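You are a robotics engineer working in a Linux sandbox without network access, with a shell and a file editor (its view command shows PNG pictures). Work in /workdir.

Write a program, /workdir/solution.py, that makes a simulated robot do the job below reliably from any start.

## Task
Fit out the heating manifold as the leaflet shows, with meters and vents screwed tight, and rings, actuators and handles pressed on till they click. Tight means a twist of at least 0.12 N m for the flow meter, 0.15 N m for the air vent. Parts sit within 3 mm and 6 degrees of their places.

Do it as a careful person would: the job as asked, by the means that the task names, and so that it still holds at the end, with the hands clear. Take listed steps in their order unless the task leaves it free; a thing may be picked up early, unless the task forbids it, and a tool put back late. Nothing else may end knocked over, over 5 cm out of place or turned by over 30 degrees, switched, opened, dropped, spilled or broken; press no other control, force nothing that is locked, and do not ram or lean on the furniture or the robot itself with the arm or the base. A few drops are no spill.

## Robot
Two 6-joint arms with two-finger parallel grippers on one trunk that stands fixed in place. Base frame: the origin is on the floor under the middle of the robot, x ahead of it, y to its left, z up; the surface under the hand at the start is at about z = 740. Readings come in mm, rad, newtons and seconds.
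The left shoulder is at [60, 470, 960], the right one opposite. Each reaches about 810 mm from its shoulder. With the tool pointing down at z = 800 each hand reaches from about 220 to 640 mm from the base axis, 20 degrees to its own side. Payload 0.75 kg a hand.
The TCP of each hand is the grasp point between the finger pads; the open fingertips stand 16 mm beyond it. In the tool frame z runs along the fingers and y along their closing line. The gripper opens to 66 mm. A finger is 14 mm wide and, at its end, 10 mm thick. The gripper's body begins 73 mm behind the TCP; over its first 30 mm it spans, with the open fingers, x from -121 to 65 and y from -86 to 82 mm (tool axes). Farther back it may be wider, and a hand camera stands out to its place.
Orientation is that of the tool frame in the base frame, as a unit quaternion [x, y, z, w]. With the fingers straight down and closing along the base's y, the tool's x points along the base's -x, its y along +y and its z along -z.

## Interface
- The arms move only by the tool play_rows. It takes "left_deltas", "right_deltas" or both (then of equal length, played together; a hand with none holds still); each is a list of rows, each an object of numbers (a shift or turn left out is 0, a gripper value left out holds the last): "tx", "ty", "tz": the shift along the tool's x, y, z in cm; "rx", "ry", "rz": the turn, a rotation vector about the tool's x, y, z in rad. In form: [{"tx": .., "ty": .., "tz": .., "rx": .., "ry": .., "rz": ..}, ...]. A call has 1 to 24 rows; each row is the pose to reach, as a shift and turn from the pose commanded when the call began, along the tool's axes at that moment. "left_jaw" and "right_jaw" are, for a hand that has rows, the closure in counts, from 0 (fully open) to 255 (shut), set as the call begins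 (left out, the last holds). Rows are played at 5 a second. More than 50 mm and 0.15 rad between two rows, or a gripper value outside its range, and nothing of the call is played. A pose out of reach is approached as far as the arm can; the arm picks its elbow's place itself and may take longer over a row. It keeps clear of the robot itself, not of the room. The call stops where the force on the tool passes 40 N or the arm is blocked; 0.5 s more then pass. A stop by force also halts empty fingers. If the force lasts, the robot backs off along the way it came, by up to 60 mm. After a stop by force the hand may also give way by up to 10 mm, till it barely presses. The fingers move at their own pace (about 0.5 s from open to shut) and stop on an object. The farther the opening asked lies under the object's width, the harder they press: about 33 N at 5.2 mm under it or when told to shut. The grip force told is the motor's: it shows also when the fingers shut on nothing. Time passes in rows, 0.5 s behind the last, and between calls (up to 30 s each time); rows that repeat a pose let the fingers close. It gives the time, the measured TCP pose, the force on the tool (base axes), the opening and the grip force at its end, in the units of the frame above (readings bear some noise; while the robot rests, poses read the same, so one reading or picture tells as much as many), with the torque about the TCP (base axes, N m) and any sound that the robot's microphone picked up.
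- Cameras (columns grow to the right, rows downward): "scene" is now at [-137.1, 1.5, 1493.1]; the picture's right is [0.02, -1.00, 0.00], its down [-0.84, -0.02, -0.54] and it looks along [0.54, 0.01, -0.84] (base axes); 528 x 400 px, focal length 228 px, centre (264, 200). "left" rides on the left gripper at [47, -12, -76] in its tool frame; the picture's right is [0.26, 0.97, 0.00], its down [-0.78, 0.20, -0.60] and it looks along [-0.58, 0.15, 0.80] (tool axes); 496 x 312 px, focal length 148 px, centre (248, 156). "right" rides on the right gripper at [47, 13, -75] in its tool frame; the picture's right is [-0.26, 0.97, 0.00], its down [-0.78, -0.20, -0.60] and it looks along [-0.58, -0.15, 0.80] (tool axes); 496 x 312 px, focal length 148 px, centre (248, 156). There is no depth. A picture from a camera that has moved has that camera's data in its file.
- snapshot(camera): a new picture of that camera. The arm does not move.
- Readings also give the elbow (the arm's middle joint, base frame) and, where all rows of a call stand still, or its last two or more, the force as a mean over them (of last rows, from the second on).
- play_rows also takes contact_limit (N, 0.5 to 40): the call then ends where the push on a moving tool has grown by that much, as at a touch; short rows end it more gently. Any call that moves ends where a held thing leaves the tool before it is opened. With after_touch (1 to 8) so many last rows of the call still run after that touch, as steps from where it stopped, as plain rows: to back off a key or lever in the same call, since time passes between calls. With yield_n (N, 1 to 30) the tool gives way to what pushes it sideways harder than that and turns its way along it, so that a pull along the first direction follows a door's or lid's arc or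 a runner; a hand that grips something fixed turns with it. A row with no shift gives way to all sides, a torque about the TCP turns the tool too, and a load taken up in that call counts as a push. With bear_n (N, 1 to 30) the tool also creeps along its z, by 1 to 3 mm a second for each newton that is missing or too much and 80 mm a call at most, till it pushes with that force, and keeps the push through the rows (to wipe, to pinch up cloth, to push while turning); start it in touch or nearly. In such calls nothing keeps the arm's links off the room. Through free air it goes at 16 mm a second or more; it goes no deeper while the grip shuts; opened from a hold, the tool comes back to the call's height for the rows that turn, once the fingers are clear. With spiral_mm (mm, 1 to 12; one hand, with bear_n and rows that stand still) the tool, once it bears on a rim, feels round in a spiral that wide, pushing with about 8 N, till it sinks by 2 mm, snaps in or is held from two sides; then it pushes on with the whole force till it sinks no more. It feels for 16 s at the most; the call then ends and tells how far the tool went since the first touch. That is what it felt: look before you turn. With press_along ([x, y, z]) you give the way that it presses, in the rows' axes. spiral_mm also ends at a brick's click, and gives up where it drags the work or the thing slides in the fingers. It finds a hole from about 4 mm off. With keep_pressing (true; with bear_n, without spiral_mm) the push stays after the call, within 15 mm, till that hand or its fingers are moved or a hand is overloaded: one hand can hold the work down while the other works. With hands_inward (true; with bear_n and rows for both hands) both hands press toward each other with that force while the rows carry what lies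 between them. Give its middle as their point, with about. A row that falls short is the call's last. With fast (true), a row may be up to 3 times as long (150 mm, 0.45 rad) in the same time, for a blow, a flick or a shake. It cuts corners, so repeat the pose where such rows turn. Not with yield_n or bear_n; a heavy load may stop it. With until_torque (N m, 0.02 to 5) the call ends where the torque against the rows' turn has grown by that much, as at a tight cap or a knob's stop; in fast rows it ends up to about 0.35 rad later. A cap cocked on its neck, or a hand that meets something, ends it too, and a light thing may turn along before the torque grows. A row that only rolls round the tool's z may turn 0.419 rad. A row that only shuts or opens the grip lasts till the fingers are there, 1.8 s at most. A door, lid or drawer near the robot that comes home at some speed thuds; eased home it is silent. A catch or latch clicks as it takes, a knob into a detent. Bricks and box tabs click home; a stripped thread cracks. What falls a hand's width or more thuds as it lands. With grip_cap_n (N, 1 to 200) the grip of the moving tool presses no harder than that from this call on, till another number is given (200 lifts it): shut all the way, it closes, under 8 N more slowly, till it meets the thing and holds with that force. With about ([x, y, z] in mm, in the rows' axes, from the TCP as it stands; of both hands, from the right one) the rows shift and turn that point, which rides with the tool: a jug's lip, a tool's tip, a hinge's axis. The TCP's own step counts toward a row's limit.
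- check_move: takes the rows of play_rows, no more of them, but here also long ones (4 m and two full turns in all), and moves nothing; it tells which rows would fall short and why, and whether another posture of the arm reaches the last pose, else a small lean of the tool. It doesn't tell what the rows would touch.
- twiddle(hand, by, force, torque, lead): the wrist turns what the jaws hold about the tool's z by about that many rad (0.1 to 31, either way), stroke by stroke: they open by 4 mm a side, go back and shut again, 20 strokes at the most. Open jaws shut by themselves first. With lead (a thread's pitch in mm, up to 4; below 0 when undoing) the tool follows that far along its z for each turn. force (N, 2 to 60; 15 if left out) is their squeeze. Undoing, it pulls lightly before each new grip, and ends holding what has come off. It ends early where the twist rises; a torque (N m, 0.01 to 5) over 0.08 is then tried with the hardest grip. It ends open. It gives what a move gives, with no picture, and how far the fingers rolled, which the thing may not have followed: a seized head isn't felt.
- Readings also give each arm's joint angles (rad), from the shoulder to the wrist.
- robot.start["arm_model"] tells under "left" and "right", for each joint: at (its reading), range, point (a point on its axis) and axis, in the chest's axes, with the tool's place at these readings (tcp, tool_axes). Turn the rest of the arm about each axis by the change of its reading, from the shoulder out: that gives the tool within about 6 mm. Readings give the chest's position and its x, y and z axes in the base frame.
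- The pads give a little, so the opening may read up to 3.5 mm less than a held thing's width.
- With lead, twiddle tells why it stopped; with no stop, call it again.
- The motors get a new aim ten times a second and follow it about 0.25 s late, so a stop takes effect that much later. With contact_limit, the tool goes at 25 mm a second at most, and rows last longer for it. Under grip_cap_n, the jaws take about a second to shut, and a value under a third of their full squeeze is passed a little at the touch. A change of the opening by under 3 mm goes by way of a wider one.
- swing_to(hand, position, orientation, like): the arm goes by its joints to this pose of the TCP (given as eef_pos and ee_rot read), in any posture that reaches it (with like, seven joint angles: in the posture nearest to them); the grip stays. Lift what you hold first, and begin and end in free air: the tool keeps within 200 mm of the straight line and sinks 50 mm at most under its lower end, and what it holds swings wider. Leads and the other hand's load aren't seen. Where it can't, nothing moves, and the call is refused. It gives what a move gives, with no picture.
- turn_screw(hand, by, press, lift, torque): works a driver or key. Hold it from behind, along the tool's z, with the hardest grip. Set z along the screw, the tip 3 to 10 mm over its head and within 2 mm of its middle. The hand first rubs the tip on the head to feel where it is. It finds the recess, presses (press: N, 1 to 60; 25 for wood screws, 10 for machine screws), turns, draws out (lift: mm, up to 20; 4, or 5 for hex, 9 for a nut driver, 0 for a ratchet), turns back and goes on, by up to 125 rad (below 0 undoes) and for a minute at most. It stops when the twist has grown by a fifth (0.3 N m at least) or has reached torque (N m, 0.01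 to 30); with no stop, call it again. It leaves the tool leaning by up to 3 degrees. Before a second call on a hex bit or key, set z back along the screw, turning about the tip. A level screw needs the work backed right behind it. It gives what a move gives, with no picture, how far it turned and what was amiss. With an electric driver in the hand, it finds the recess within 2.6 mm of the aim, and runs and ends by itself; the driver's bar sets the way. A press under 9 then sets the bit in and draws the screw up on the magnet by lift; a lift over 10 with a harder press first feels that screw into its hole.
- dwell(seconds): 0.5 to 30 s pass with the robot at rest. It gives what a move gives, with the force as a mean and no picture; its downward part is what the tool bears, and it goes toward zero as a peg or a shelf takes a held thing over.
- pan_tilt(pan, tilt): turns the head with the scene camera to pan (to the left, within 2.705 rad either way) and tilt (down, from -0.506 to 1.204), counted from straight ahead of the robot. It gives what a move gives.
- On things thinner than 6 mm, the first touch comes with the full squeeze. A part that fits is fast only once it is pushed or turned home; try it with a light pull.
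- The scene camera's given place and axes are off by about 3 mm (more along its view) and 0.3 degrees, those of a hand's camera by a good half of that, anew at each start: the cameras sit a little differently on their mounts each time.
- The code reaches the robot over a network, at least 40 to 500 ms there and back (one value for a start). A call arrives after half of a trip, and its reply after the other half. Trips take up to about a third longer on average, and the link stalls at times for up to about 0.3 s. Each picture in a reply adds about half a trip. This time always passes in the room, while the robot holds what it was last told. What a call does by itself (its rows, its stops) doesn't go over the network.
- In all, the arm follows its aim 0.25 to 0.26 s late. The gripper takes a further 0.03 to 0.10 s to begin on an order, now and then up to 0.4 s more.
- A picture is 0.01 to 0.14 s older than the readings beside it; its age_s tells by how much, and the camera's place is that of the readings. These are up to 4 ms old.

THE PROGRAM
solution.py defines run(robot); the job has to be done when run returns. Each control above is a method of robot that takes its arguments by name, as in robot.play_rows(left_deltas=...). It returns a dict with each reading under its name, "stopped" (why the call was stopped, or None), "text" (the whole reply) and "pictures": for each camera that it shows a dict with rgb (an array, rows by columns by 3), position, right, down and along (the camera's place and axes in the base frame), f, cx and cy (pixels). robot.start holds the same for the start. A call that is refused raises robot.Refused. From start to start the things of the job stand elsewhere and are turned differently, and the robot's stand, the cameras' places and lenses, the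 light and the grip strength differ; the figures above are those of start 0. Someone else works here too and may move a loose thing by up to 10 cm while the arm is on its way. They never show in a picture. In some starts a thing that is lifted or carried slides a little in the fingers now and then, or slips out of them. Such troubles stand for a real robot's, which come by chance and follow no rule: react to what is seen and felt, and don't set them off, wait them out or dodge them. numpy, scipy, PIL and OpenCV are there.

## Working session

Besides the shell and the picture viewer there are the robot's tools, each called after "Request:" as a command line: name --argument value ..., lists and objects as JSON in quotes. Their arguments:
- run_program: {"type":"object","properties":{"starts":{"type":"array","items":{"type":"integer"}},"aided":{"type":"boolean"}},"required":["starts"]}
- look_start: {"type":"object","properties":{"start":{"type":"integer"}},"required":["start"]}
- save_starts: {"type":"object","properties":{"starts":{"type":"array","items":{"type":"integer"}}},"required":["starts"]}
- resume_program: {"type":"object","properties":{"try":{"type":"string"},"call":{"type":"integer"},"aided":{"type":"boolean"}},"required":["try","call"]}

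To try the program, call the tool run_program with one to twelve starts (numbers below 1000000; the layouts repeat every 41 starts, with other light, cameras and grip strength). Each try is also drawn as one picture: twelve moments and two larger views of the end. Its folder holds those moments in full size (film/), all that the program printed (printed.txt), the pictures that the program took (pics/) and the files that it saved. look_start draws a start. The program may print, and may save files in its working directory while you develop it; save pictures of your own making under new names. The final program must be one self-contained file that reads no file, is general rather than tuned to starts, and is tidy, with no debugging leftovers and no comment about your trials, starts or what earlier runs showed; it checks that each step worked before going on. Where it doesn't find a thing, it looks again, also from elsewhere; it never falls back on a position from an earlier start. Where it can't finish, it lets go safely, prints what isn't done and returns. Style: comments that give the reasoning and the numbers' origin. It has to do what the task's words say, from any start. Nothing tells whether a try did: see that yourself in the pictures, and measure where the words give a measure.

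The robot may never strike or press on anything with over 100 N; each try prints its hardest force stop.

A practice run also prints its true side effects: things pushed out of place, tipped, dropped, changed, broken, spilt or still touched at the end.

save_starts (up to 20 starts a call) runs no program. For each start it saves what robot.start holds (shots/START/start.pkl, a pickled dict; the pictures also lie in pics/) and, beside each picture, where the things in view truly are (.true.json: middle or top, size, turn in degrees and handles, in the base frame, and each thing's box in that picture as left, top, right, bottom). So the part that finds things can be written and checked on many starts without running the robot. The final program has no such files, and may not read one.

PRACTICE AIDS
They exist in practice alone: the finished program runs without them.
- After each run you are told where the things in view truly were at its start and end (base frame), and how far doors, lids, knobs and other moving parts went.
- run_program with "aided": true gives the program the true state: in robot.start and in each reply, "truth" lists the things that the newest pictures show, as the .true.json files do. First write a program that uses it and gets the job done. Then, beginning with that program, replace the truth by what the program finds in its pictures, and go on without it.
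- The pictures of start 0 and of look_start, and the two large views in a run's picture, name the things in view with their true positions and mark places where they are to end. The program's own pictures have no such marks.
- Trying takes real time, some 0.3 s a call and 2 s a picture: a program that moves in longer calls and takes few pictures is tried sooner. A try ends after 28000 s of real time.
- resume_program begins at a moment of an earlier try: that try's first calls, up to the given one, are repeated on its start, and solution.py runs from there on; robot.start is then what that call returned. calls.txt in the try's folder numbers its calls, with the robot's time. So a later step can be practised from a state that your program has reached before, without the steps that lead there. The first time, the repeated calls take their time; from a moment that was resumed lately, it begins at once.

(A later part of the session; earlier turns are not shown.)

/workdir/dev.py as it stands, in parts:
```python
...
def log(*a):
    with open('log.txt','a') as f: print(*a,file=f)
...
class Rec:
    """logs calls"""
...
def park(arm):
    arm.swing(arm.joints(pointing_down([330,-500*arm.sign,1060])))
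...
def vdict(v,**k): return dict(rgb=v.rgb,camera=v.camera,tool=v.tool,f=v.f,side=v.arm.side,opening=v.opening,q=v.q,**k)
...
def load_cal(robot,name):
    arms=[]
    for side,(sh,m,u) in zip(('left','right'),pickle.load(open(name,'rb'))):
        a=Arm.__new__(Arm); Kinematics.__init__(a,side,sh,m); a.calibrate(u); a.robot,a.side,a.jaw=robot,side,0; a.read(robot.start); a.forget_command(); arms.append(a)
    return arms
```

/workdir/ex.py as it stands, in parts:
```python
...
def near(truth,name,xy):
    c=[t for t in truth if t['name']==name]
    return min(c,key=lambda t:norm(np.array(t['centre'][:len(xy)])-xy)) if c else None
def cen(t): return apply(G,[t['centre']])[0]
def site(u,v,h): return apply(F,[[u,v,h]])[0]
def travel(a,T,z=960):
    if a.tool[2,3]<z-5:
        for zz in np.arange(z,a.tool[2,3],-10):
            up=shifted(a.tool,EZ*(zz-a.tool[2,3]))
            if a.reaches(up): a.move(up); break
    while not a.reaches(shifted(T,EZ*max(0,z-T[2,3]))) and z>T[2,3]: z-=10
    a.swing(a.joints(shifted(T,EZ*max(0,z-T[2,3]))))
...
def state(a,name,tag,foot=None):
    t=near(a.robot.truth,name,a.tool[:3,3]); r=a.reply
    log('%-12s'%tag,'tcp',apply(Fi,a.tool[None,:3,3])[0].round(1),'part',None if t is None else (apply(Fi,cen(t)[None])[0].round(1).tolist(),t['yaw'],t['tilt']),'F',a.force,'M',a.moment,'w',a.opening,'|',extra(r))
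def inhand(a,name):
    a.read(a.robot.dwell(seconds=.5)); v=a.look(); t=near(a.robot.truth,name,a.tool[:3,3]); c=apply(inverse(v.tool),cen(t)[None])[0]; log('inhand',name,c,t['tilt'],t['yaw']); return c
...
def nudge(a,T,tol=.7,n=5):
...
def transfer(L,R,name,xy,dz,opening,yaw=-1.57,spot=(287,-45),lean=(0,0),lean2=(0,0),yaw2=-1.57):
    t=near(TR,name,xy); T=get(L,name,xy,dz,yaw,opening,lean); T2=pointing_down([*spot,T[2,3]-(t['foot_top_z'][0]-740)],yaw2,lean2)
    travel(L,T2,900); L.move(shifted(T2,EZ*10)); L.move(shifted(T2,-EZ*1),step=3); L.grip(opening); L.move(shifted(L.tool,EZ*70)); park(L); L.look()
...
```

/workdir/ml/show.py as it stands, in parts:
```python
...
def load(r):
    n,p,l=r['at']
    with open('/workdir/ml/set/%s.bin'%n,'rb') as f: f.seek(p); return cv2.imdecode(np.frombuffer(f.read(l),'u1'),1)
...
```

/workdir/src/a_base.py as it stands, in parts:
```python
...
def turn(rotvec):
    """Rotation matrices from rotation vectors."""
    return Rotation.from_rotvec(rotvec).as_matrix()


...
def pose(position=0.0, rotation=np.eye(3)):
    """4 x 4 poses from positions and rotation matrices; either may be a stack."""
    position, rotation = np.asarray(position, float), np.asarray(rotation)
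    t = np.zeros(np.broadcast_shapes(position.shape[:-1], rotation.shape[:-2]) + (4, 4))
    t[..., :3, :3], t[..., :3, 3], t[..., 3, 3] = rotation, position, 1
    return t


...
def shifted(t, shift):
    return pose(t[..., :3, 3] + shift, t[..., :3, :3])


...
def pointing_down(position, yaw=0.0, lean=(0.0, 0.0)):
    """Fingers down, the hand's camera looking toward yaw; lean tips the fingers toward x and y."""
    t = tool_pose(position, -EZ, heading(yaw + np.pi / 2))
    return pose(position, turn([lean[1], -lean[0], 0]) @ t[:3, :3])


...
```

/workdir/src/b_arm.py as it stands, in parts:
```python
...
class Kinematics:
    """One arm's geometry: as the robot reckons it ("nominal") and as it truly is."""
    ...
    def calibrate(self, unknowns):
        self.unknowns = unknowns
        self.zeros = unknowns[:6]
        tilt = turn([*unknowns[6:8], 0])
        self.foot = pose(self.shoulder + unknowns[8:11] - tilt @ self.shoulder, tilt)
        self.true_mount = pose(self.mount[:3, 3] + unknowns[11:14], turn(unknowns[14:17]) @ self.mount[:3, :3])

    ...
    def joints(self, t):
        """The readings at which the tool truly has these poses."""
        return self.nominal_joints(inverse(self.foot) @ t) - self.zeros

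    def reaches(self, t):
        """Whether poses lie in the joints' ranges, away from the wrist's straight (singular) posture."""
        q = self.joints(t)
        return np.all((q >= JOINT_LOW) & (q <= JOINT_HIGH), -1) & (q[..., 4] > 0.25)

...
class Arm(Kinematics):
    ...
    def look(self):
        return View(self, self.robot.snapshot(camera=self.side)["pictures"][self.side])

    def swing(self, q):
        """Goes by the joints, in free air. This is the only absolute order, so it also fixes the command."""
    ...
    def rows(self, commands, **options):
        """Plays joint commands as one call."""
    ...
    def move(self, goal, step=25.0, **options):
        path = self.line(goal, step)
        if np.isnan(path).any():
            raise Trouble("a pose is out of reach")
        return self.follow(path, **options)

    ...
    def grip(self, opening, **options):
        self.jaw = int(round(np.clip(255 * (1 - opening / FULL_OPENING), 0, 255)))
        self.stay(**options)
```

```bash
cd /workdir; cat > solution.py <<'EOF'
import sys; sys.path.insert(0,'/workdir')
from ex import *
import traceback
def run(robot):
    robot=Rec(robot); L,R=load_cal(robot,'/workdir/runs/007_start0/cal.pkl'); out=[]
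    L.swing(L.joints(pointing_down([330,600,1060],1.0,(0,.9)))); L.look(); U=F[:3,0]
    def man(): t=near(robot.truth,'heating manifold',(0,0)); log('manifold',t and (t['centre'],t['yaw'],t['tilt']))
    def roll(a,n,**k):
        c=np.tile(R.command,(n,1)); c[:,5]+=a*np.arange(1,n+1)/n; c0=R.command.copy(); q0=R.q.copy(); R.rows(c,**k)
        if R.reply['stopped']: R.command=c0; R.command[5]=R.q[5]; R.command_known=True
    def vent():
        n='air vent'; T=pointing_down(site(100,-48,139),0); R.jaw=90; travel(R,T,980); R.look(); R.move(T,step=15); nudge(R,T); state(R,n,'at'); man()
        roll(-1.2,9); base=R.command.copy()
        for i in range(9):
            R.grip(0); t0=R.reply['clock']; q0=R.q[5]
            if i<6: roll(2.4,18); state(R,n,'turn %.2f'%(R.q[5]-q0))
            else:
                for j in range(16): roll(.15,2); state(R,n,'q %.3f %.3f'%(R.q[5],R.command[5]))
            R.grip(39); roll(-2.4,18)
        R.grip(40); state(R,n,'open'); R.move(shifted(R.tool,EZ*60)); man(); log('CALL',robot.n)
    def lean(p,az,th): return pose(p,turn([0,0,az])@turn([0,-th,0])@pointing_down([0,0,0])[:3,:3])
    def cap():
        n='inlet cap'; park(R); transfer(L,R,n,(296,119),-3,56,yaw=0,spot=(290,-175),yaw2=0); L.swing(L.joints(pointing_down([330,600,1060],1.0,(0,.9)))); L.look()
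        travel(R,pointing_down([290,-175,900],1.57)); R.look(); p=cen(near(robot.truth,n,(290,-175))); p[2]=751.5
        for az in (1.57,-1.57,2.,-2.):
            T=lean(p,az,48*DEG); T=shifted(T,-T[:3,2]*10); log(az,R.joints(T),T[:3,0],T[:3,2])
            if R.reaches(T): break
        R.jaw=40; travel(R,T,900); R.move(shifted(T,EZ*20)); R.move(T,step=5); nudge(R,T); R.grip(0); state(R,n,'grip'); R.move(shifted(R.tool,EZ*100)); c=inhand(R,n); man(); log('CALL',robot.n)
        R0=lean([0,0,0],1.57,-42*DEG)[:3,:3]; s=site(-204,-48,60)
        travel(R,pose(s-U*40,R0),970); c=inhand(R,n)
        T=pose(s-U*6-R0@c,R0); R.move(shifted(T,-U*20),step=15); R.move(T,step=8); nudge(R,T); state(R,n,'before'); out.append(vdict(R.look(),tag='capfront')); log('CALL',robot.n)
        for d in (10,14,18,22,25,28,31,34,37):
            R.move(shifted(T,U*d),step=3); state(R,n,'push %d'%d); man()
            if 'heard' in R.reply['text']: break
        R.swing(R.q); R.grip(54); R.move(shifted(R.tool,EZ*70)); out.append(vdict(R.look(),tag='cap')); state(R,n,'clear')
    for fn in (vent,cap):
        try: log('==',fn.__name__); fn()
        except Exception: log(traceback.format_exc()[-400:]); break
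    pickle.dump(out,open('views.pkl','wb'))
EOF
python - <<'EOF'
from ex import *
sh,m,u=pickle.load(open('runs/007_start0/cal.pkl','rb'))[1]; R=Kinematics('right',sh,m); R.calibrate(u)
def lean(p,az,th): return pose(p,turn([0,0,az])@turn([0,-th,0])@pointing_down([0,0,0])[:3,:3])
for az in (1.57,-1.57,2.,-2.):
    T=lean([290,-175,752],az,48*DEG); print(az,R.joints(T),R.reaches(T),T[:3,0],T[:3,2])
T=lean(site(-204,-48,60),1.57,-42*DEG); print(R.joints(T),T[:3,0],T[:3,2])
EOF
cat ml/f1.log
```

```text
1.57 [ 0.56  0.57  2.37  1.97  0.77 -2.86] True [-0.   -0.67 -0.74] [ 0.    0.74 -0.67]
-1.57 [ 1.08  0.94  1.37 -0.35  1.63  2.82] True [-0.    0.67 -0.74] [ 0.   -0.74 -0.67]
2.0 [ 0.49  0.64  2.14  1.33  0.89 -2.63] True [ 0.28 -0.61 -0.74] [-0.31  0.68 -0.67]
-2.0 [ 0.96  1.    1.24 -0.12  1.75  3.04] False [ 0.28  0.61 -0.74] [-0.31 -0.68 -0.67]
[ 0.87  0.94  1.12 -0.44  1.7  -0.58] [-0.   -0.74  0.67] [-0.   -0.67 -0.74]
17840 pictures
446026 weights
```

Request:
resume_program --try "016_start0" --call 327 --aided true

```text
start 0: the program ran to its end; ended at 737 s after 104 calls; force stops 0; side effects: hm cap0 is still touched; picture: runs/021_start0/film.png
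truly, at the start (base frame, mm): valve insert middle [364.0, 105.0, 769.0], turned 51.0 degrees; valve insert middle [621.0, 183.0, 755.0], turned -154.0 degrees; valve insert middle [571.0, 57.0, 769.0], turned -51.0 degrees; dial thermometer middle [499.0, 139.0, 771.0], turned 95.0 degrees; inlet cap middle [296.0, 119.0, 750.0], turned 94.0 degrees; dial thermometer middle [309.0, -33.0, 757.0], turned 104.0 degrees; inlet cap middle [423.0, -175.0, 750.0], turned 18.0 degrees; flow meter middle [359.0, 55.0, 790.0], turned 101.0 degrees; lock ring middle [403.0, 259.0, 746.0], turned -105.0 degrees; valve actuator middle [559.0, 140.0, 780.0], turned 136.0 degrees; flow meter middle [438.0, 90.0, 790.0], turned 116.0 degrees; lock ring middle [336.0, 255.0, 746.0], turned -111.0 degrees; valve actuator middle [501.0, 274.0, 766.0], turned 127.0 degrees; flow meter middle [537.0, -48.0, 790.0], turned -70.0 degrees; lock ring middle [541.0, -151.0, 746.0], turned 156.0 degrees; valve actuator middle [643.0, 130.0, 766.0], turned -13.0 degrees
truly, at the end (base frame, mm): valve insert middle [621.0, 183.0, 755.0], turned -154.0 degrees; valve insert middle [571.0, 57.0, 769.0], turned -51.0 degrees; dial thermometer middle [499.0, 139.0, 771.0], turned 95.0 degrees; inlet cap middle [295.0, 118.0, 894.0], turned 94.0 degrees; dial thermometer middle [500.0, -293.0, 858.0], turned -166.0 degrees; inlet cap middle [423.0, -175.0, 750.0], turned 18.0 degrees; flow meter middle [499.0, -393.0, 876.0], turned 91.0 degrees; lock ring middle [403.0, 259.0, 746.0], turned -105.0 degrees; valve actuator middle [559.0, 140.0, 780.0], turned 136.0 degrees; flow meter middle [438.0, 90.0, 790.0], turned 116.0 degrees; lock ring middle [336.0, 255.0, 746.0], turned -111.0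 degrees; valve actuator middle [403.0, -391.0, 852.0], turned -47.0 degrees; flow meter middle [537.0, -48.0, 790.0], turned -70.0 degrees; valve actuator middle [643.0, 130.0, 766.0], turned -13.0 degrees; air vent middle [329.0, 197.0, 787.0], turned -59.0 degrees; red wing handle middle [320.0, 44.0, 764.0], turned 86.0 degrees
  r = _umath_linalg.det(a, signature=signature)
```

```bash
cd /workdir; cat ml/f1.log; d=$(ls -d runs/* | tail -1); cut -c1-210 $d/log.txt
```

```text
17840 pictures
446026 weights
1000 135 fn 0.045 fp 0.210 |R 1.58 2.1% 5.5 2.1 |S 1.61 2.2% 5.6 2.8 |H 1.45 2.1% 5.5 2.1 |M 1.69 2.3%  VAL |R 1.46 3.0% 7.1 2.7 |S 1.49 2.7% 7.9 4.0 |H 1.48 3.0% 7.5 3.1 |M 1.69 3.7%
2000 276 fn 0.028 fp 0.064 |R 1.26 2.0% 4.6 1.9 |S 1.24 2.0% 4.9 2.8 |H 1.07 1.8% 4.7 2.0 |M 1.44 2.2%  VAL |R 1.36 2.4% 5.8 2.3 |S 1.42 2.7% 6.7 3.7 |H 1.26 2.5% 6.4 2.8 |M 1.47 3.4%
== vent
nudge 4 [ 1.67  1.34  0.16  0.15 -0.03  0.1 ]
at           tcp [ 98.7 -46.3 139.2] part ([99.4, -48.5, 118.0], 129.0, 0) F [ 2.  -0.1 -0.2] M [0.01 0.   0.02] w 43.1 | 
manifold None
turn 2.37    tcp [100.  -47.7 139.1] part ([99.4, -49.5, 118.0], -7.0, 0) F [ 5.9 -1.7 -0.7] M [-0.27  0.34  0.08] w 30.1 | 
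turn 2.38    tcp [ 99.8 -48.4 139.3] part ([99.4, -49.5, 117.0], -143.0, 0) F [ 2.5 -1.9 -0.1] M [-0.28  0.32  0.1 ] w 29.8 | 
turn 2.38    tcp [ 99.5 -48.7 139.4] part ([99.4, -50.5, 116.0], 80.0, 0) F [ 4.7 -2.5 -3.3] M [-0.28  0.36  0.07] w 30.1 | 
turn 2.38    tcp [ 99.3 -48.7 139.4] part ([99.4, -50.5, 116.0], -56.0, 0) F [ 3.5 -1.6 -0.8] M [-0.23  0.39  0.06] w 30.3 | 
turn 2.39    tcp [ 99.2 -48.9 139.2] part ([99.4, -50.5, 115.0], 167.0, 0) F [ 3.5 -1.8 -0.4] M [-0.2   0.54  0.1 ] w 30.2 | 
turn 2.39    tcp [ 99.1 -49.  139.2] part ([99.4, -50.5, 115.0], 31.0, 0) F [ 3.2 -2.6  0.7] M [-0.26  0.44  0.05] w 30.2 | 
q -1.079 -1.074 tcp [ 98.9 -49.1 139.5] part ([99.4, -50.5, 115.0], 23.0, 0) F [ 2.8 -0.1  0.5] M [0.06 0.18 0.05] w 30.0 | 
q -0.935 -0.924 tcp [ 98.7 -48.9 139.6] part ([99.4, -50.5, 115.0], 14.0, 0) F [ 1.3 -0.4  0.8] M [-0.04 -0.01  0.08] w 30.0 | 
q -0.782 -0.774 tcp [ 98.7 -48.9 139.6] part ([99.4, -50.5, 115.0], 5.0, 0) F [ 1.2 -0.1  0.2] M [-0.06 -0.06  0.07] w 30.0 | 
q -0.628 -0.624 tcp [ 98.7 -48.9 139.6] part ([99.4, -50.5, 115.0], -3.0, 0) F [ 2.7 -1.  -1. ] M [-0.17 -0.06  0.04] w 30.0 | 
q -0.483 -0.474 tcp [ 98.7 -48.9 139.5] part ([99.4, -50.5, 115.0], -12.0, 0) F [ 3.   0.4 -0.2] M [-0.18 -0.04  0.07] w 30.0 | 
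q -0.331 -0.324 tcp [ 98.9 -48.6 139.4] part ([99.4, -50.5, 115.0], -20.0, 0) F [ 3.7 -0.7 -3.5] M [-0.19 -0.09  0.05] w 30.0 | 
q -0.178 -0.174 tcp [ 98.9 -48.7 139.3] part ([99.4, -50.5, 115.0], -29.0, 0) F [ 3.3 -1.1 -1.4] M [-0.28  0.01  0.05] w 30.0 | 
q -0.041 -0.024 tcp [ 99.1 -48.7 139.3] part ([99.4, -50.5, 114.0], -37.0, 0) F [ 2.8 -1.4 -2. ] M [-0.42  0.02  0.06] w 30.0 | 
q 0.113 0.126 tcp [ 99.4 -48.9 139.3] part ([99.4, -50.5, 114.0], -46.0, 0) F [ 3.6 -0.3 -0.8] M [-0.45  0.08  0.1 ] w 30.0 | 
q 0.267 0.276 tcp [ 99.4 -49.  139.3] part ([99.4, -50.5, 114.0], -55.0, 0) F [ 3.3 -0.2 -1.5] M [-0.3   0.1   0.06] w 30.0 | 
q 0.412 0.426 tcp [ 99.5 -49.  139.2] part ([99.4, -50.5, 114.0], -63.0, 0) F [ 3.7 -1.3 -0.7] M [-0.39  0.15  0.09] w 30.0 | 
q 0.557 0.576 tcp [ 99.5 -49.  139.2] part ([99.4, -50.5, 114.0], -71.0, 0) F [ 4.4 -1.  -0.8] M [-0.42  0.19  0.07] w 30.0 | 
q 0.724 0.726 tcp [ 99.7 -49.1 139.2] part ([99.4, -50.5, 114.0], -81.0, 0) F [ 2.2 -1.  -1.5] M [-0.02  0.22  0.05] w 30.0 | 
q 0.857 0.876 tcp [ 99.7 -49.2 139.1] part ([99.4, -50.5, 114.0], -89.0, 0) F [ 4.5 -1.4 -1.3] M [-0.33  0.27  0.08] w 30.0 | 
q 1.015 1.026 tcp [ 99.7 -49.2 138.9] part ([99.4, -50.5, 114.0], -98.0, 0) F [ 2.5 -2.   0.2] M [-0.24  0.47  0.03] w 30.0 | 
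q 1.175 1.176 tcp [ 99.8 -49.2 139.1] part ([99.4, -50.5, 114.0], -107.0, 0) F [ 1.3 -1.  -1.6] M [0.01 0.16 0.05] w 30.0 | 
q -1.078 -1.074 tcp [ 98.6 -49.4 139.7] part ([99.4, -50.5, 114.0], -116.0, 0) F [ 1.1 -0.6 -0.3] M [0.15 0.1  0.1 ] w 30.0 | 
q -0.929 -0.924 tcp [ 98.5 -49.3 139.6] part ([99.4, -50.5, 114.0], -124.0, 0) F [ 1.6 -0.9  0. ] M [0.1  0.22 0.07] w 30.0 | 
q -0.778 -0.774 tcp [ 98.7 -49.2 139.6] part ([99.4, -50.5, 114.0], -133.0, 0) F [ 1.6 -1.8  0. ] M [0.08 0.22 0.04] w 30.0 | 
q -0.632 -0.624 tcp [ 98.7 -49.2 139.6] part ([99.4, -50.5, 114.0], -141.0, 0) F [ 1.3 -0.1 -0.2] M [-0.02 -0.08  0.07] w 30.0 | 
q -0.485 -0.474 tcp [ 98.6 -49.2 139.6] part ([99.4, -50.5, 114.0], -149.0, 0) F [ 1.1 -0.8 -0.4] M [-0.04 -0.05  0.08] w 30.0 | 
q -0.336 -0.324 tcp [ 98.7 -49.2 139.6] part ([99.4, -50.5, 114.0], -158.0, 0) F [ 0.4 -1.4 -0.7] M [-0.12 -0.02  0.04] w 30.0 | 
q -0.187 -0.174 tcp [ 99.  -49.2 139.6] part ([99.4, -50.5, 114.0], -167.0, 0) F [ 1.9 -0.4 -1.7] M [-0.28 -0.04  0.07] w 30.0 | 
q -0.040 -0.024 tcp [ 98.9 -49.1 139.5] part ([99.4, -50.5, 114.0], -175.0, 0) F [ 1.4 -1.3  0.8] M [-0.42  0.01  0.05] w 30.0 | 
q 0.121 0.126 tcp [ 99.3 -49.2 139.5] part ([99.4, -50.5, 114.0], 176.0, 0) F [ 2.  -0.4  0.2] M [-0.33  0.01  0.08] w 30.0 | 
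q 0.255 0.276 tcp [ 99.2 -49.3 139.5] part ([99.4, -50.5, 114.0], 168.0, 0) F [ 3.  -0.3  0.1] M [-0.4   0.16  0.07] w 30.0 | 
q 0.410 0.426 tcp [ 99.3 -49.2 139.4] part ([99.4, -50.5, 114.0], 159.0, 0) F [ 0.7 -1.3 -0.3] M [-0.3   0.3   0.07] w 30.0 | 
q 0.562 0.576 tcp [ 99.3 -49.3 139.4] part ([99.4, -50.5, 114.0], 150.0, 0) F [ 1.2 -1.1  0.3] M [-0.39  0.18  0.09] w 30.0 | 
q 0.716 0.726 tcp [ 99.4 -49.4 139.4] part ([99.4, -50.5, 114.0], 142.0, 0) F [ 0.6 -1.3  0.4] M [-0.18 -0.04  0.05] w 30.0 | 
q 0.857 0.876 tcp [ 99.4 -49.4 139.3] part ([99.4, -50.5, 114.0], 133.0, 0) F [ 0.9 -2.4 -0.5] M [-0.24  0.48  0.13] w 30.0 | 
q 1.009 1.026 tcp [ 99.5 -49.4 139.4] part ([99.4, -50.5, 114.0], 125.0, 0) F [ 2.3 -1.3 -0.2] M [-0.23  0.39  0.26] w 30.0 | 
q 1.155 1.176 tcp [ 99.5 -49.6 139.3] part ([99.4, -50.5, 114.0], 116.0, 0) F [ 2.4 -1.8  0.4] M [-0.12  0.39  0.27] w 30.0 | 
q -1.104 -1.074 tcp [ 97.7 -48.8 139.8] part ([99.4, -50.5, 114.0], 113.0, 0) F [4.1 0.1 0.1] M [0.03 0.05 0.65] w 30.3 | 
q -0.948 -0.924 tcp [ 97.8 -48.5 140. ] part ([99.4, -50.5, 114.0], 113.0, 0) F [ 2.  -0.7 -0.6] M [ 0.06 -0.01  0.43] w 30.3 | 
q -0.803 -0.774 tcp [ 97.8 -48.4 139.9] part ([99.4, -50.5, 114.0], 113.0, 0) F [ 3.5 -2.1 -0.4] M [-0.05  0.05  0.64] w 29.9 | 
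q -0.641 -0.624 tcp [ 98.  -48.3 140. ] part ([99.4, -50.5, 114.0], 113.0, 0) F [ 2.7 -1.7  0.3] M [-0.03  0.03  0.51] w 30.5 | 
q -0.497 -0.474 tcp [ 98.2 -47.8 140.1] part ([98.4, -50.5, 114.0], 113.0, 0) F [ 2.3 -1.7  0.2] M [0.01 0.06 0.43] w 30.0 | 
q -0.356 -0.324 tcp [ 98.6 -48.  140.2] part ([98.4, -50.5, 114.0], 113.0, 0) F [ 2.4 -2.  -1.2] M [ 0.01 -0.04  0.73] w 29.8 | 
q -0.204 -0.174 tcp [ 98.8 -48.1 140.1] part ([98.4, -51.5, 114.0], 113.0, 0) F [ 2.7 -2.3 -0.1] M [-0.05 -0.04  0.52] w 29.7 | 
q -0.046 -0.024 tcp [ 99.2 -48.3 140.2] part ([98.4, -51.5, 114.0], 113.0, 0) F [ 2.7 -1.2  0.2] M [-0.04 -0.1   0.48] w 30.1 | 
q 0.094 0.126 tcp [ 99.3 -48.  140.2] part ([98.4, -51.5, 114.0], 113.0, 0) F [ 2.2 -3.  -0.4] M [0.02 0.01 0.62] w 30.1 | 
q 0.253 0.276 tcp [ 99.7 -48.  140.3] part ([98.4, -51.5, 114.0], 113.0, 0) F [ 2.2 -2.8 -0.2] M [ 0.05 -0.05  0.48] w 30.1 | 
q 0.389 0.426 tcp [ 99.9 -48.  140.4] part ([98.4, -51.5, 114.0], 113.0, 0) F [ 1.6 -2.9  0. ] M [ 0.02 -0.02  0.64] w 29.7 | 
q 0.548 0.576 tcp [100.  -48.5 140.3] part ([98.4, -51.5, 114.0], 113.0, 0) F [ 1.4 -1.   0.3] M [-0.01 -0.03  0.6 ] w 30.2 | 
q 0.699 0.726 tcp [ 99.4 -49.4 140.5] part ([98.4, -51.5, 114.0], 113.0, 0) F [ 0.9 -1.8  1.1] M [-0.09 -0.01  0.49] w 30.1 | 
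q 0.835 0.876 tcp [ 99.2 -49.5 140.5] part ([98.4, -51.5, 114.0], 113.0, 0) F [-0.9 -1.9  0.5] M [-0.02  0.01  0.69] w 30.1 | 
q 0.993 1.026 tcp [ 98.5 -50.  140.5] part ([98.4, -51.5, 114.0], 113.0, 0) F [-0.4 -0.6 -0.2] M [-0.05  0.    0.56] w 30.1 | 
q 1.140 1.176 tcp [ 99.4 -49.6 140.4] part ([98.4, -51.5, 114.0], 113.0, 0) F [-1.1 -1.4  0.2] M [-0.04 -0.06  0.6 ] w 29.9 | 
open         tcp [ 97.9 -48.  140.8] part ([98.4, -51.5, 114.0], 113.0, 0) F [0.1 1.2 0.7] M [ 0.   -0.03 -0.01] w 39.7 | 
manifold None
CALL 94
== cap
nudge 1 [ 0.64 -0.33 -0.59 -0.13 -0.02  0.1 ]
alg/_linalg.py", line 1862, in svd
    u, s, vh = gufunc(a, signature=signature)
               ~~~~~~^^^^^^^^^^^^^^^^^^^^^^^^
    raise LinAlgError("SVD did not converge")
numpy.linalg.LinAlgError: SVD did not converge
```

```bash
cd /workdir; sed -i 's/(290,-175)/(277,-50)/g; s/\[290,-175,900\]/[277,-50,900]/; s/for fn in (vent,cap)/for fn in (cap,)/; s/R.jaw=40; travel/R.jaw=60; travel/' solution.py; python - <<'EOF'
from ex import *
c=pickle.load(open('runs/007_start0/cal.pkl','rb'))
sh,m,u=c[1]; R=Kinematics('right',sh,m); R.calibrate(u)
sh,m,u=c[0]; L=Kinematics('left',sh,m); L.calibrate(u)
def lean(p,az,th): return pose(p,turn([0,0,az])@turn([0,-th,0])@pointing_down([0,0,0])[:3,:3])
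for az in (1.57,-1.57,2.,-2.):
    T=lean([277,-50,752],az,48*DEG); print(az,R.joints(T),R.reaches(T),T[:3,0],T[:3,2])
print(L.joints(pointing_down([277,-50,760])),L.joints(pointing_down([277,-50,900])))
EOF
```

```text
1.57 [ 0.89  0.66  2.08  2.11  0.59 -2.64] True [-0.   -0.67 -0.74] [ 0.    0.74 -0.67]
-1.57 [1.2 nan nan nan nan nan] False [-0.    0.67 -0.74] [ 0.   -0.74 -0.67]
2.0 [ 0.79  0.73  1.87  1.41  0.8  -2.36] True [ 0.28 -0.61 -0.74] [-0.31  0.68 -0.67]
-2.0 [1.09  nan  nan  nan  nan  nan] False [ 0.28  0.61 -0.74] [-0.31 -0.68 -0.67]
[ 1.2   1.01  0.95 -0.04  1.15  1.17] [ 1.2   0.85  0.78 -0.04  1.48  1.17]
```

Request:
resume_program --try "021_start0" --call 421 --aided true

```text
start 0: the program ran to its end; ended at 800 s after 58 calls; force stops 0; side effects: none; picture: runs/022_start0/film.png
truly, at the start (base frame, mm): valve insert middle [364.0, 105.0, 769.0], turned 51.0 degrees; valve insert middle [621.0, 183.0, 755.0], turned -154.0 degrees; valve insert middle [571.0, 57.0, 769.0], turned -51.0 degrees; dial thermometer middle [499.0, 139.0, 771.0], turned 95.0 degrees; inlet cap middle [296.0, 119.0, 750.0], turned 94.0 degrees; dial thermometer middle [309.0, -33.0, 757.0], turned 104.0 degrees; inlet cap middle [423.0, -175.0, 750.0], turned 18.0 degrees; flow meter middle [359.0, 55.0, 790.0], turned 101.0 degrees; lock ring middle [403.0, 259.0, 746.0], turned -105.0 degrees; valve actuator middle [559.0, 140.0, 780.0], turned 136.0 degrees; flow meter middle [438.0, 90.0, 790.0], turned 116.0 degrees; lock ring middle [336.0, 255.0, 746.0], turned -111.0 degrees; valve actuator middle [501.0, 274.0, 766.0], turned 127.0 degrees; flow meter middle [537.0, -48.0, 790.0], turned -70.0 degrees; lock ring middle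 [541.0, -151.0, 746.0], turned 156.0 degrees; valve actuator middle [643.0, 130.0, 766.0], turned -13.0 degrees
truly, at the end (base frame, mm): valve insert middle [621.0, 183.0, 755.0], turned -154.0 degrees; valve insert middle [571.0, 57.0, 769.0], turned -51.0 degrees; dial thermometer middle [499.0, 139.0, 771.0], turned 95.0 degrees; inlet cap middle [403.0, -205.0, 799.0], turned -164.0 degrees; dial thermometer middle [498.0, -293.0, 858.0], turned -166.0 degrees; inlet cap middle [423.0, -175.0, 750.0], turned 18.0 degrees; lock ring middle [403.0, 259.0, 746.0], turned -105.0 degrees; valve actuator middle [559.0, 140.0, 780.0], turned 136.0 degrees; flow meter middle [438.0, 90.0, 790.0], turned 116.0 degrees; lock ring middle [336.0, 255.0, 746.0], turned -111.0 degrees; valve actuator middle [402.0, -393.0, 852.0], turned -47.0 degrees; flow meter middle [537.0, -48.0, 790.0], turned -70.0 degrees; valve actuator middle [643.0, 130.0, 766.0], turned -13.0 degrees; air vent middle [329.0, 197.0, 787.0], turned -59.0 degrees; red wing handle middle [320.0, 44.0, 764.0], turned 86.0 degrees; blue wing handle middle [402.0, -240.0, 841.0], turned -90.0 degrees
```

```bash
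cd /workdir; cat ml/f1.log; d=$(ls -d runs/* | tail -1); cut -c1-250 $d/log.txt
```

```text
17840 pictures
446026 weights
1000 135 fn 0.045 fp 0.210 |R 1.58 2.1% 5.5 2.1 |S 1.61 2.2% 5.6 2.8 |H 1.45 2.1% 5.5 2.1 |M 1.69 2.3%  VAL |R 1.46 3.0% 7.1 2.7 |S 1.49 2.7% 7.9 4.0 |H 1.48 3.0% 7.5 3.1 |M 1.69 3.7%
2000 276 fn 0.028 fp 0.064 |R 1.26 2.0% 4.6 1.9 |S 1.24 2.0% 4.9 2.8 |H 1.07 1.8% 4.7 2.0 |M 1.44 2.2%  VAL |R 1.36 2.4% 5.8 2.3 |S 1.42 2.7% 6.7 3.7 |H 1.26 2.5% 6.4 2.8 |M 1.47 3.4%
3000 419 fn 0.027 fp 0.057 |R 1.19 1.9% 4.2 1.7 |S 1.12 1.9% 4.4 2.5 |H 0.99 1.8% 4.1 1.8 |M 1.37 2.3%  VAL |R 1.23 2.3% 4.8 2.1 |S 1.26 2.2% 5.4 3.0 |H 1.10 2.3% 5.6 2.3 |M 1.35 3.3%
== cap
nudge 2 [ 0.61  0.18 -0.09  0.19  0.14 -0.03]
1.57 [ 0.88  0.63  2.11  2.1   0.59 -2.64] [-0.   -0.67 -0.74] [ 0.    0.74 -0.67]
nudge 4 [ 1.15 -1.13 -0.99 -0.27 -0.07 -0.24]
grip         tcp [-331.5 -175.2   17.1] part ([-340.3, -175.6, 10.0], 93.0, 0) F [0.8 0.9 1. ] M [ 0.02 -0.06  0.02] w 37.3 | 
inhand inlet cap [-0.99  0.03 11.79] 0 93.0
manifold None
CALL 36
inhand inlet cap [-2.35  0.31 11.73] 89 173.0
nudge 2 [0.1  0.28 0.76 0.07 0.2  0.02]
before       tcp [-216.4  -47.5   71.1] part ([-210.6, -48.3, 60.0], 174.0, 90) F [-0.2 -0.7 -1.5] M [0.01 0.05 0.03] w 37.3 | 
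CALL 45
push 10      tcp [-209.2  -48.2   71. ] part ([-203.6, -49.3, 61.0], 168.0, 89) F [ 3.8  5.5 -2.1] M [0.05 0.04 0.04] w 37.3 | 
manifold None
push 14      tcp [-208.3  -48.    71.2] part ([-202.6, -48.3, 61.0], 162.0, 89) F [ 5.6  9.2 -4. ] M [0.11 0.06 0.14] w 37.3 | 
manifold None
push 18      tcp [-208.   -47.9   71.2] part ([-202.6, -48.3, 61.0], 158.0, 88) F [ 9.  11.9 -4.1] M [ 0.14 -0.06  0.18] w 37.3 | 
manifold None
push 22      tcp [-206.6  -49.1   71.6] part ([-201.6, -49.3, 61.0], 151.0, 88) F [ 9.3 15.1 -4.9] M [ 0.2  -0.03  0.16] w 37.3 | 
manifold None
push 25      tcp [-193.3  -48.9   70.3] part ([-187.6, -49.2, 60.0], 173.0, 89) F [ 5.   8.6 -1.2] M [-0.06  0.   -0.02] w 37.3 | 
manifold None
push 28      tcp [-193.4  -49.    70.4] part ([-187.6, -50.2, 60.0], 166.0, 89) F [ 4.   8.3 -2.2] M [-0.1  -0.02 -0.06] w 37.3 | 
manifold None
push 31      tcp [-193.3  -49.2   70.7] part ([-187.6, -50.2, 60.0], 160.0, 88) F [ 6.7 12.8 -4.8] M [-0.14 -0.06 -0.14] w 37.3 | 
manifold None
push 34      tcp [-193.2  -49.3   70.8] part ([-187.6, -50.2, 60.0], 157.0, 88) F [ 8.3 13.3 -4.4] M [-0.07 -0.03 -0.1 ] w 37.3 | 
manifold None
push 37      tcp [-192.7  -50.3   71.2] part ([-187.6, -51.2, 60.0], 156.0, 88) F [ 6.5 15.7 -4.6] M [ 0.01 -0.06 -0.12] w 37.3 | 
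manifold None
clear        tcp [-192.7  -50.3  140.4] part ([-187.6, -50.2, 59.0], -164.0, 90) F [-0.1  0.  -2.2] M [ 0.04  0.01 -0.02] w 54.5 | 
```

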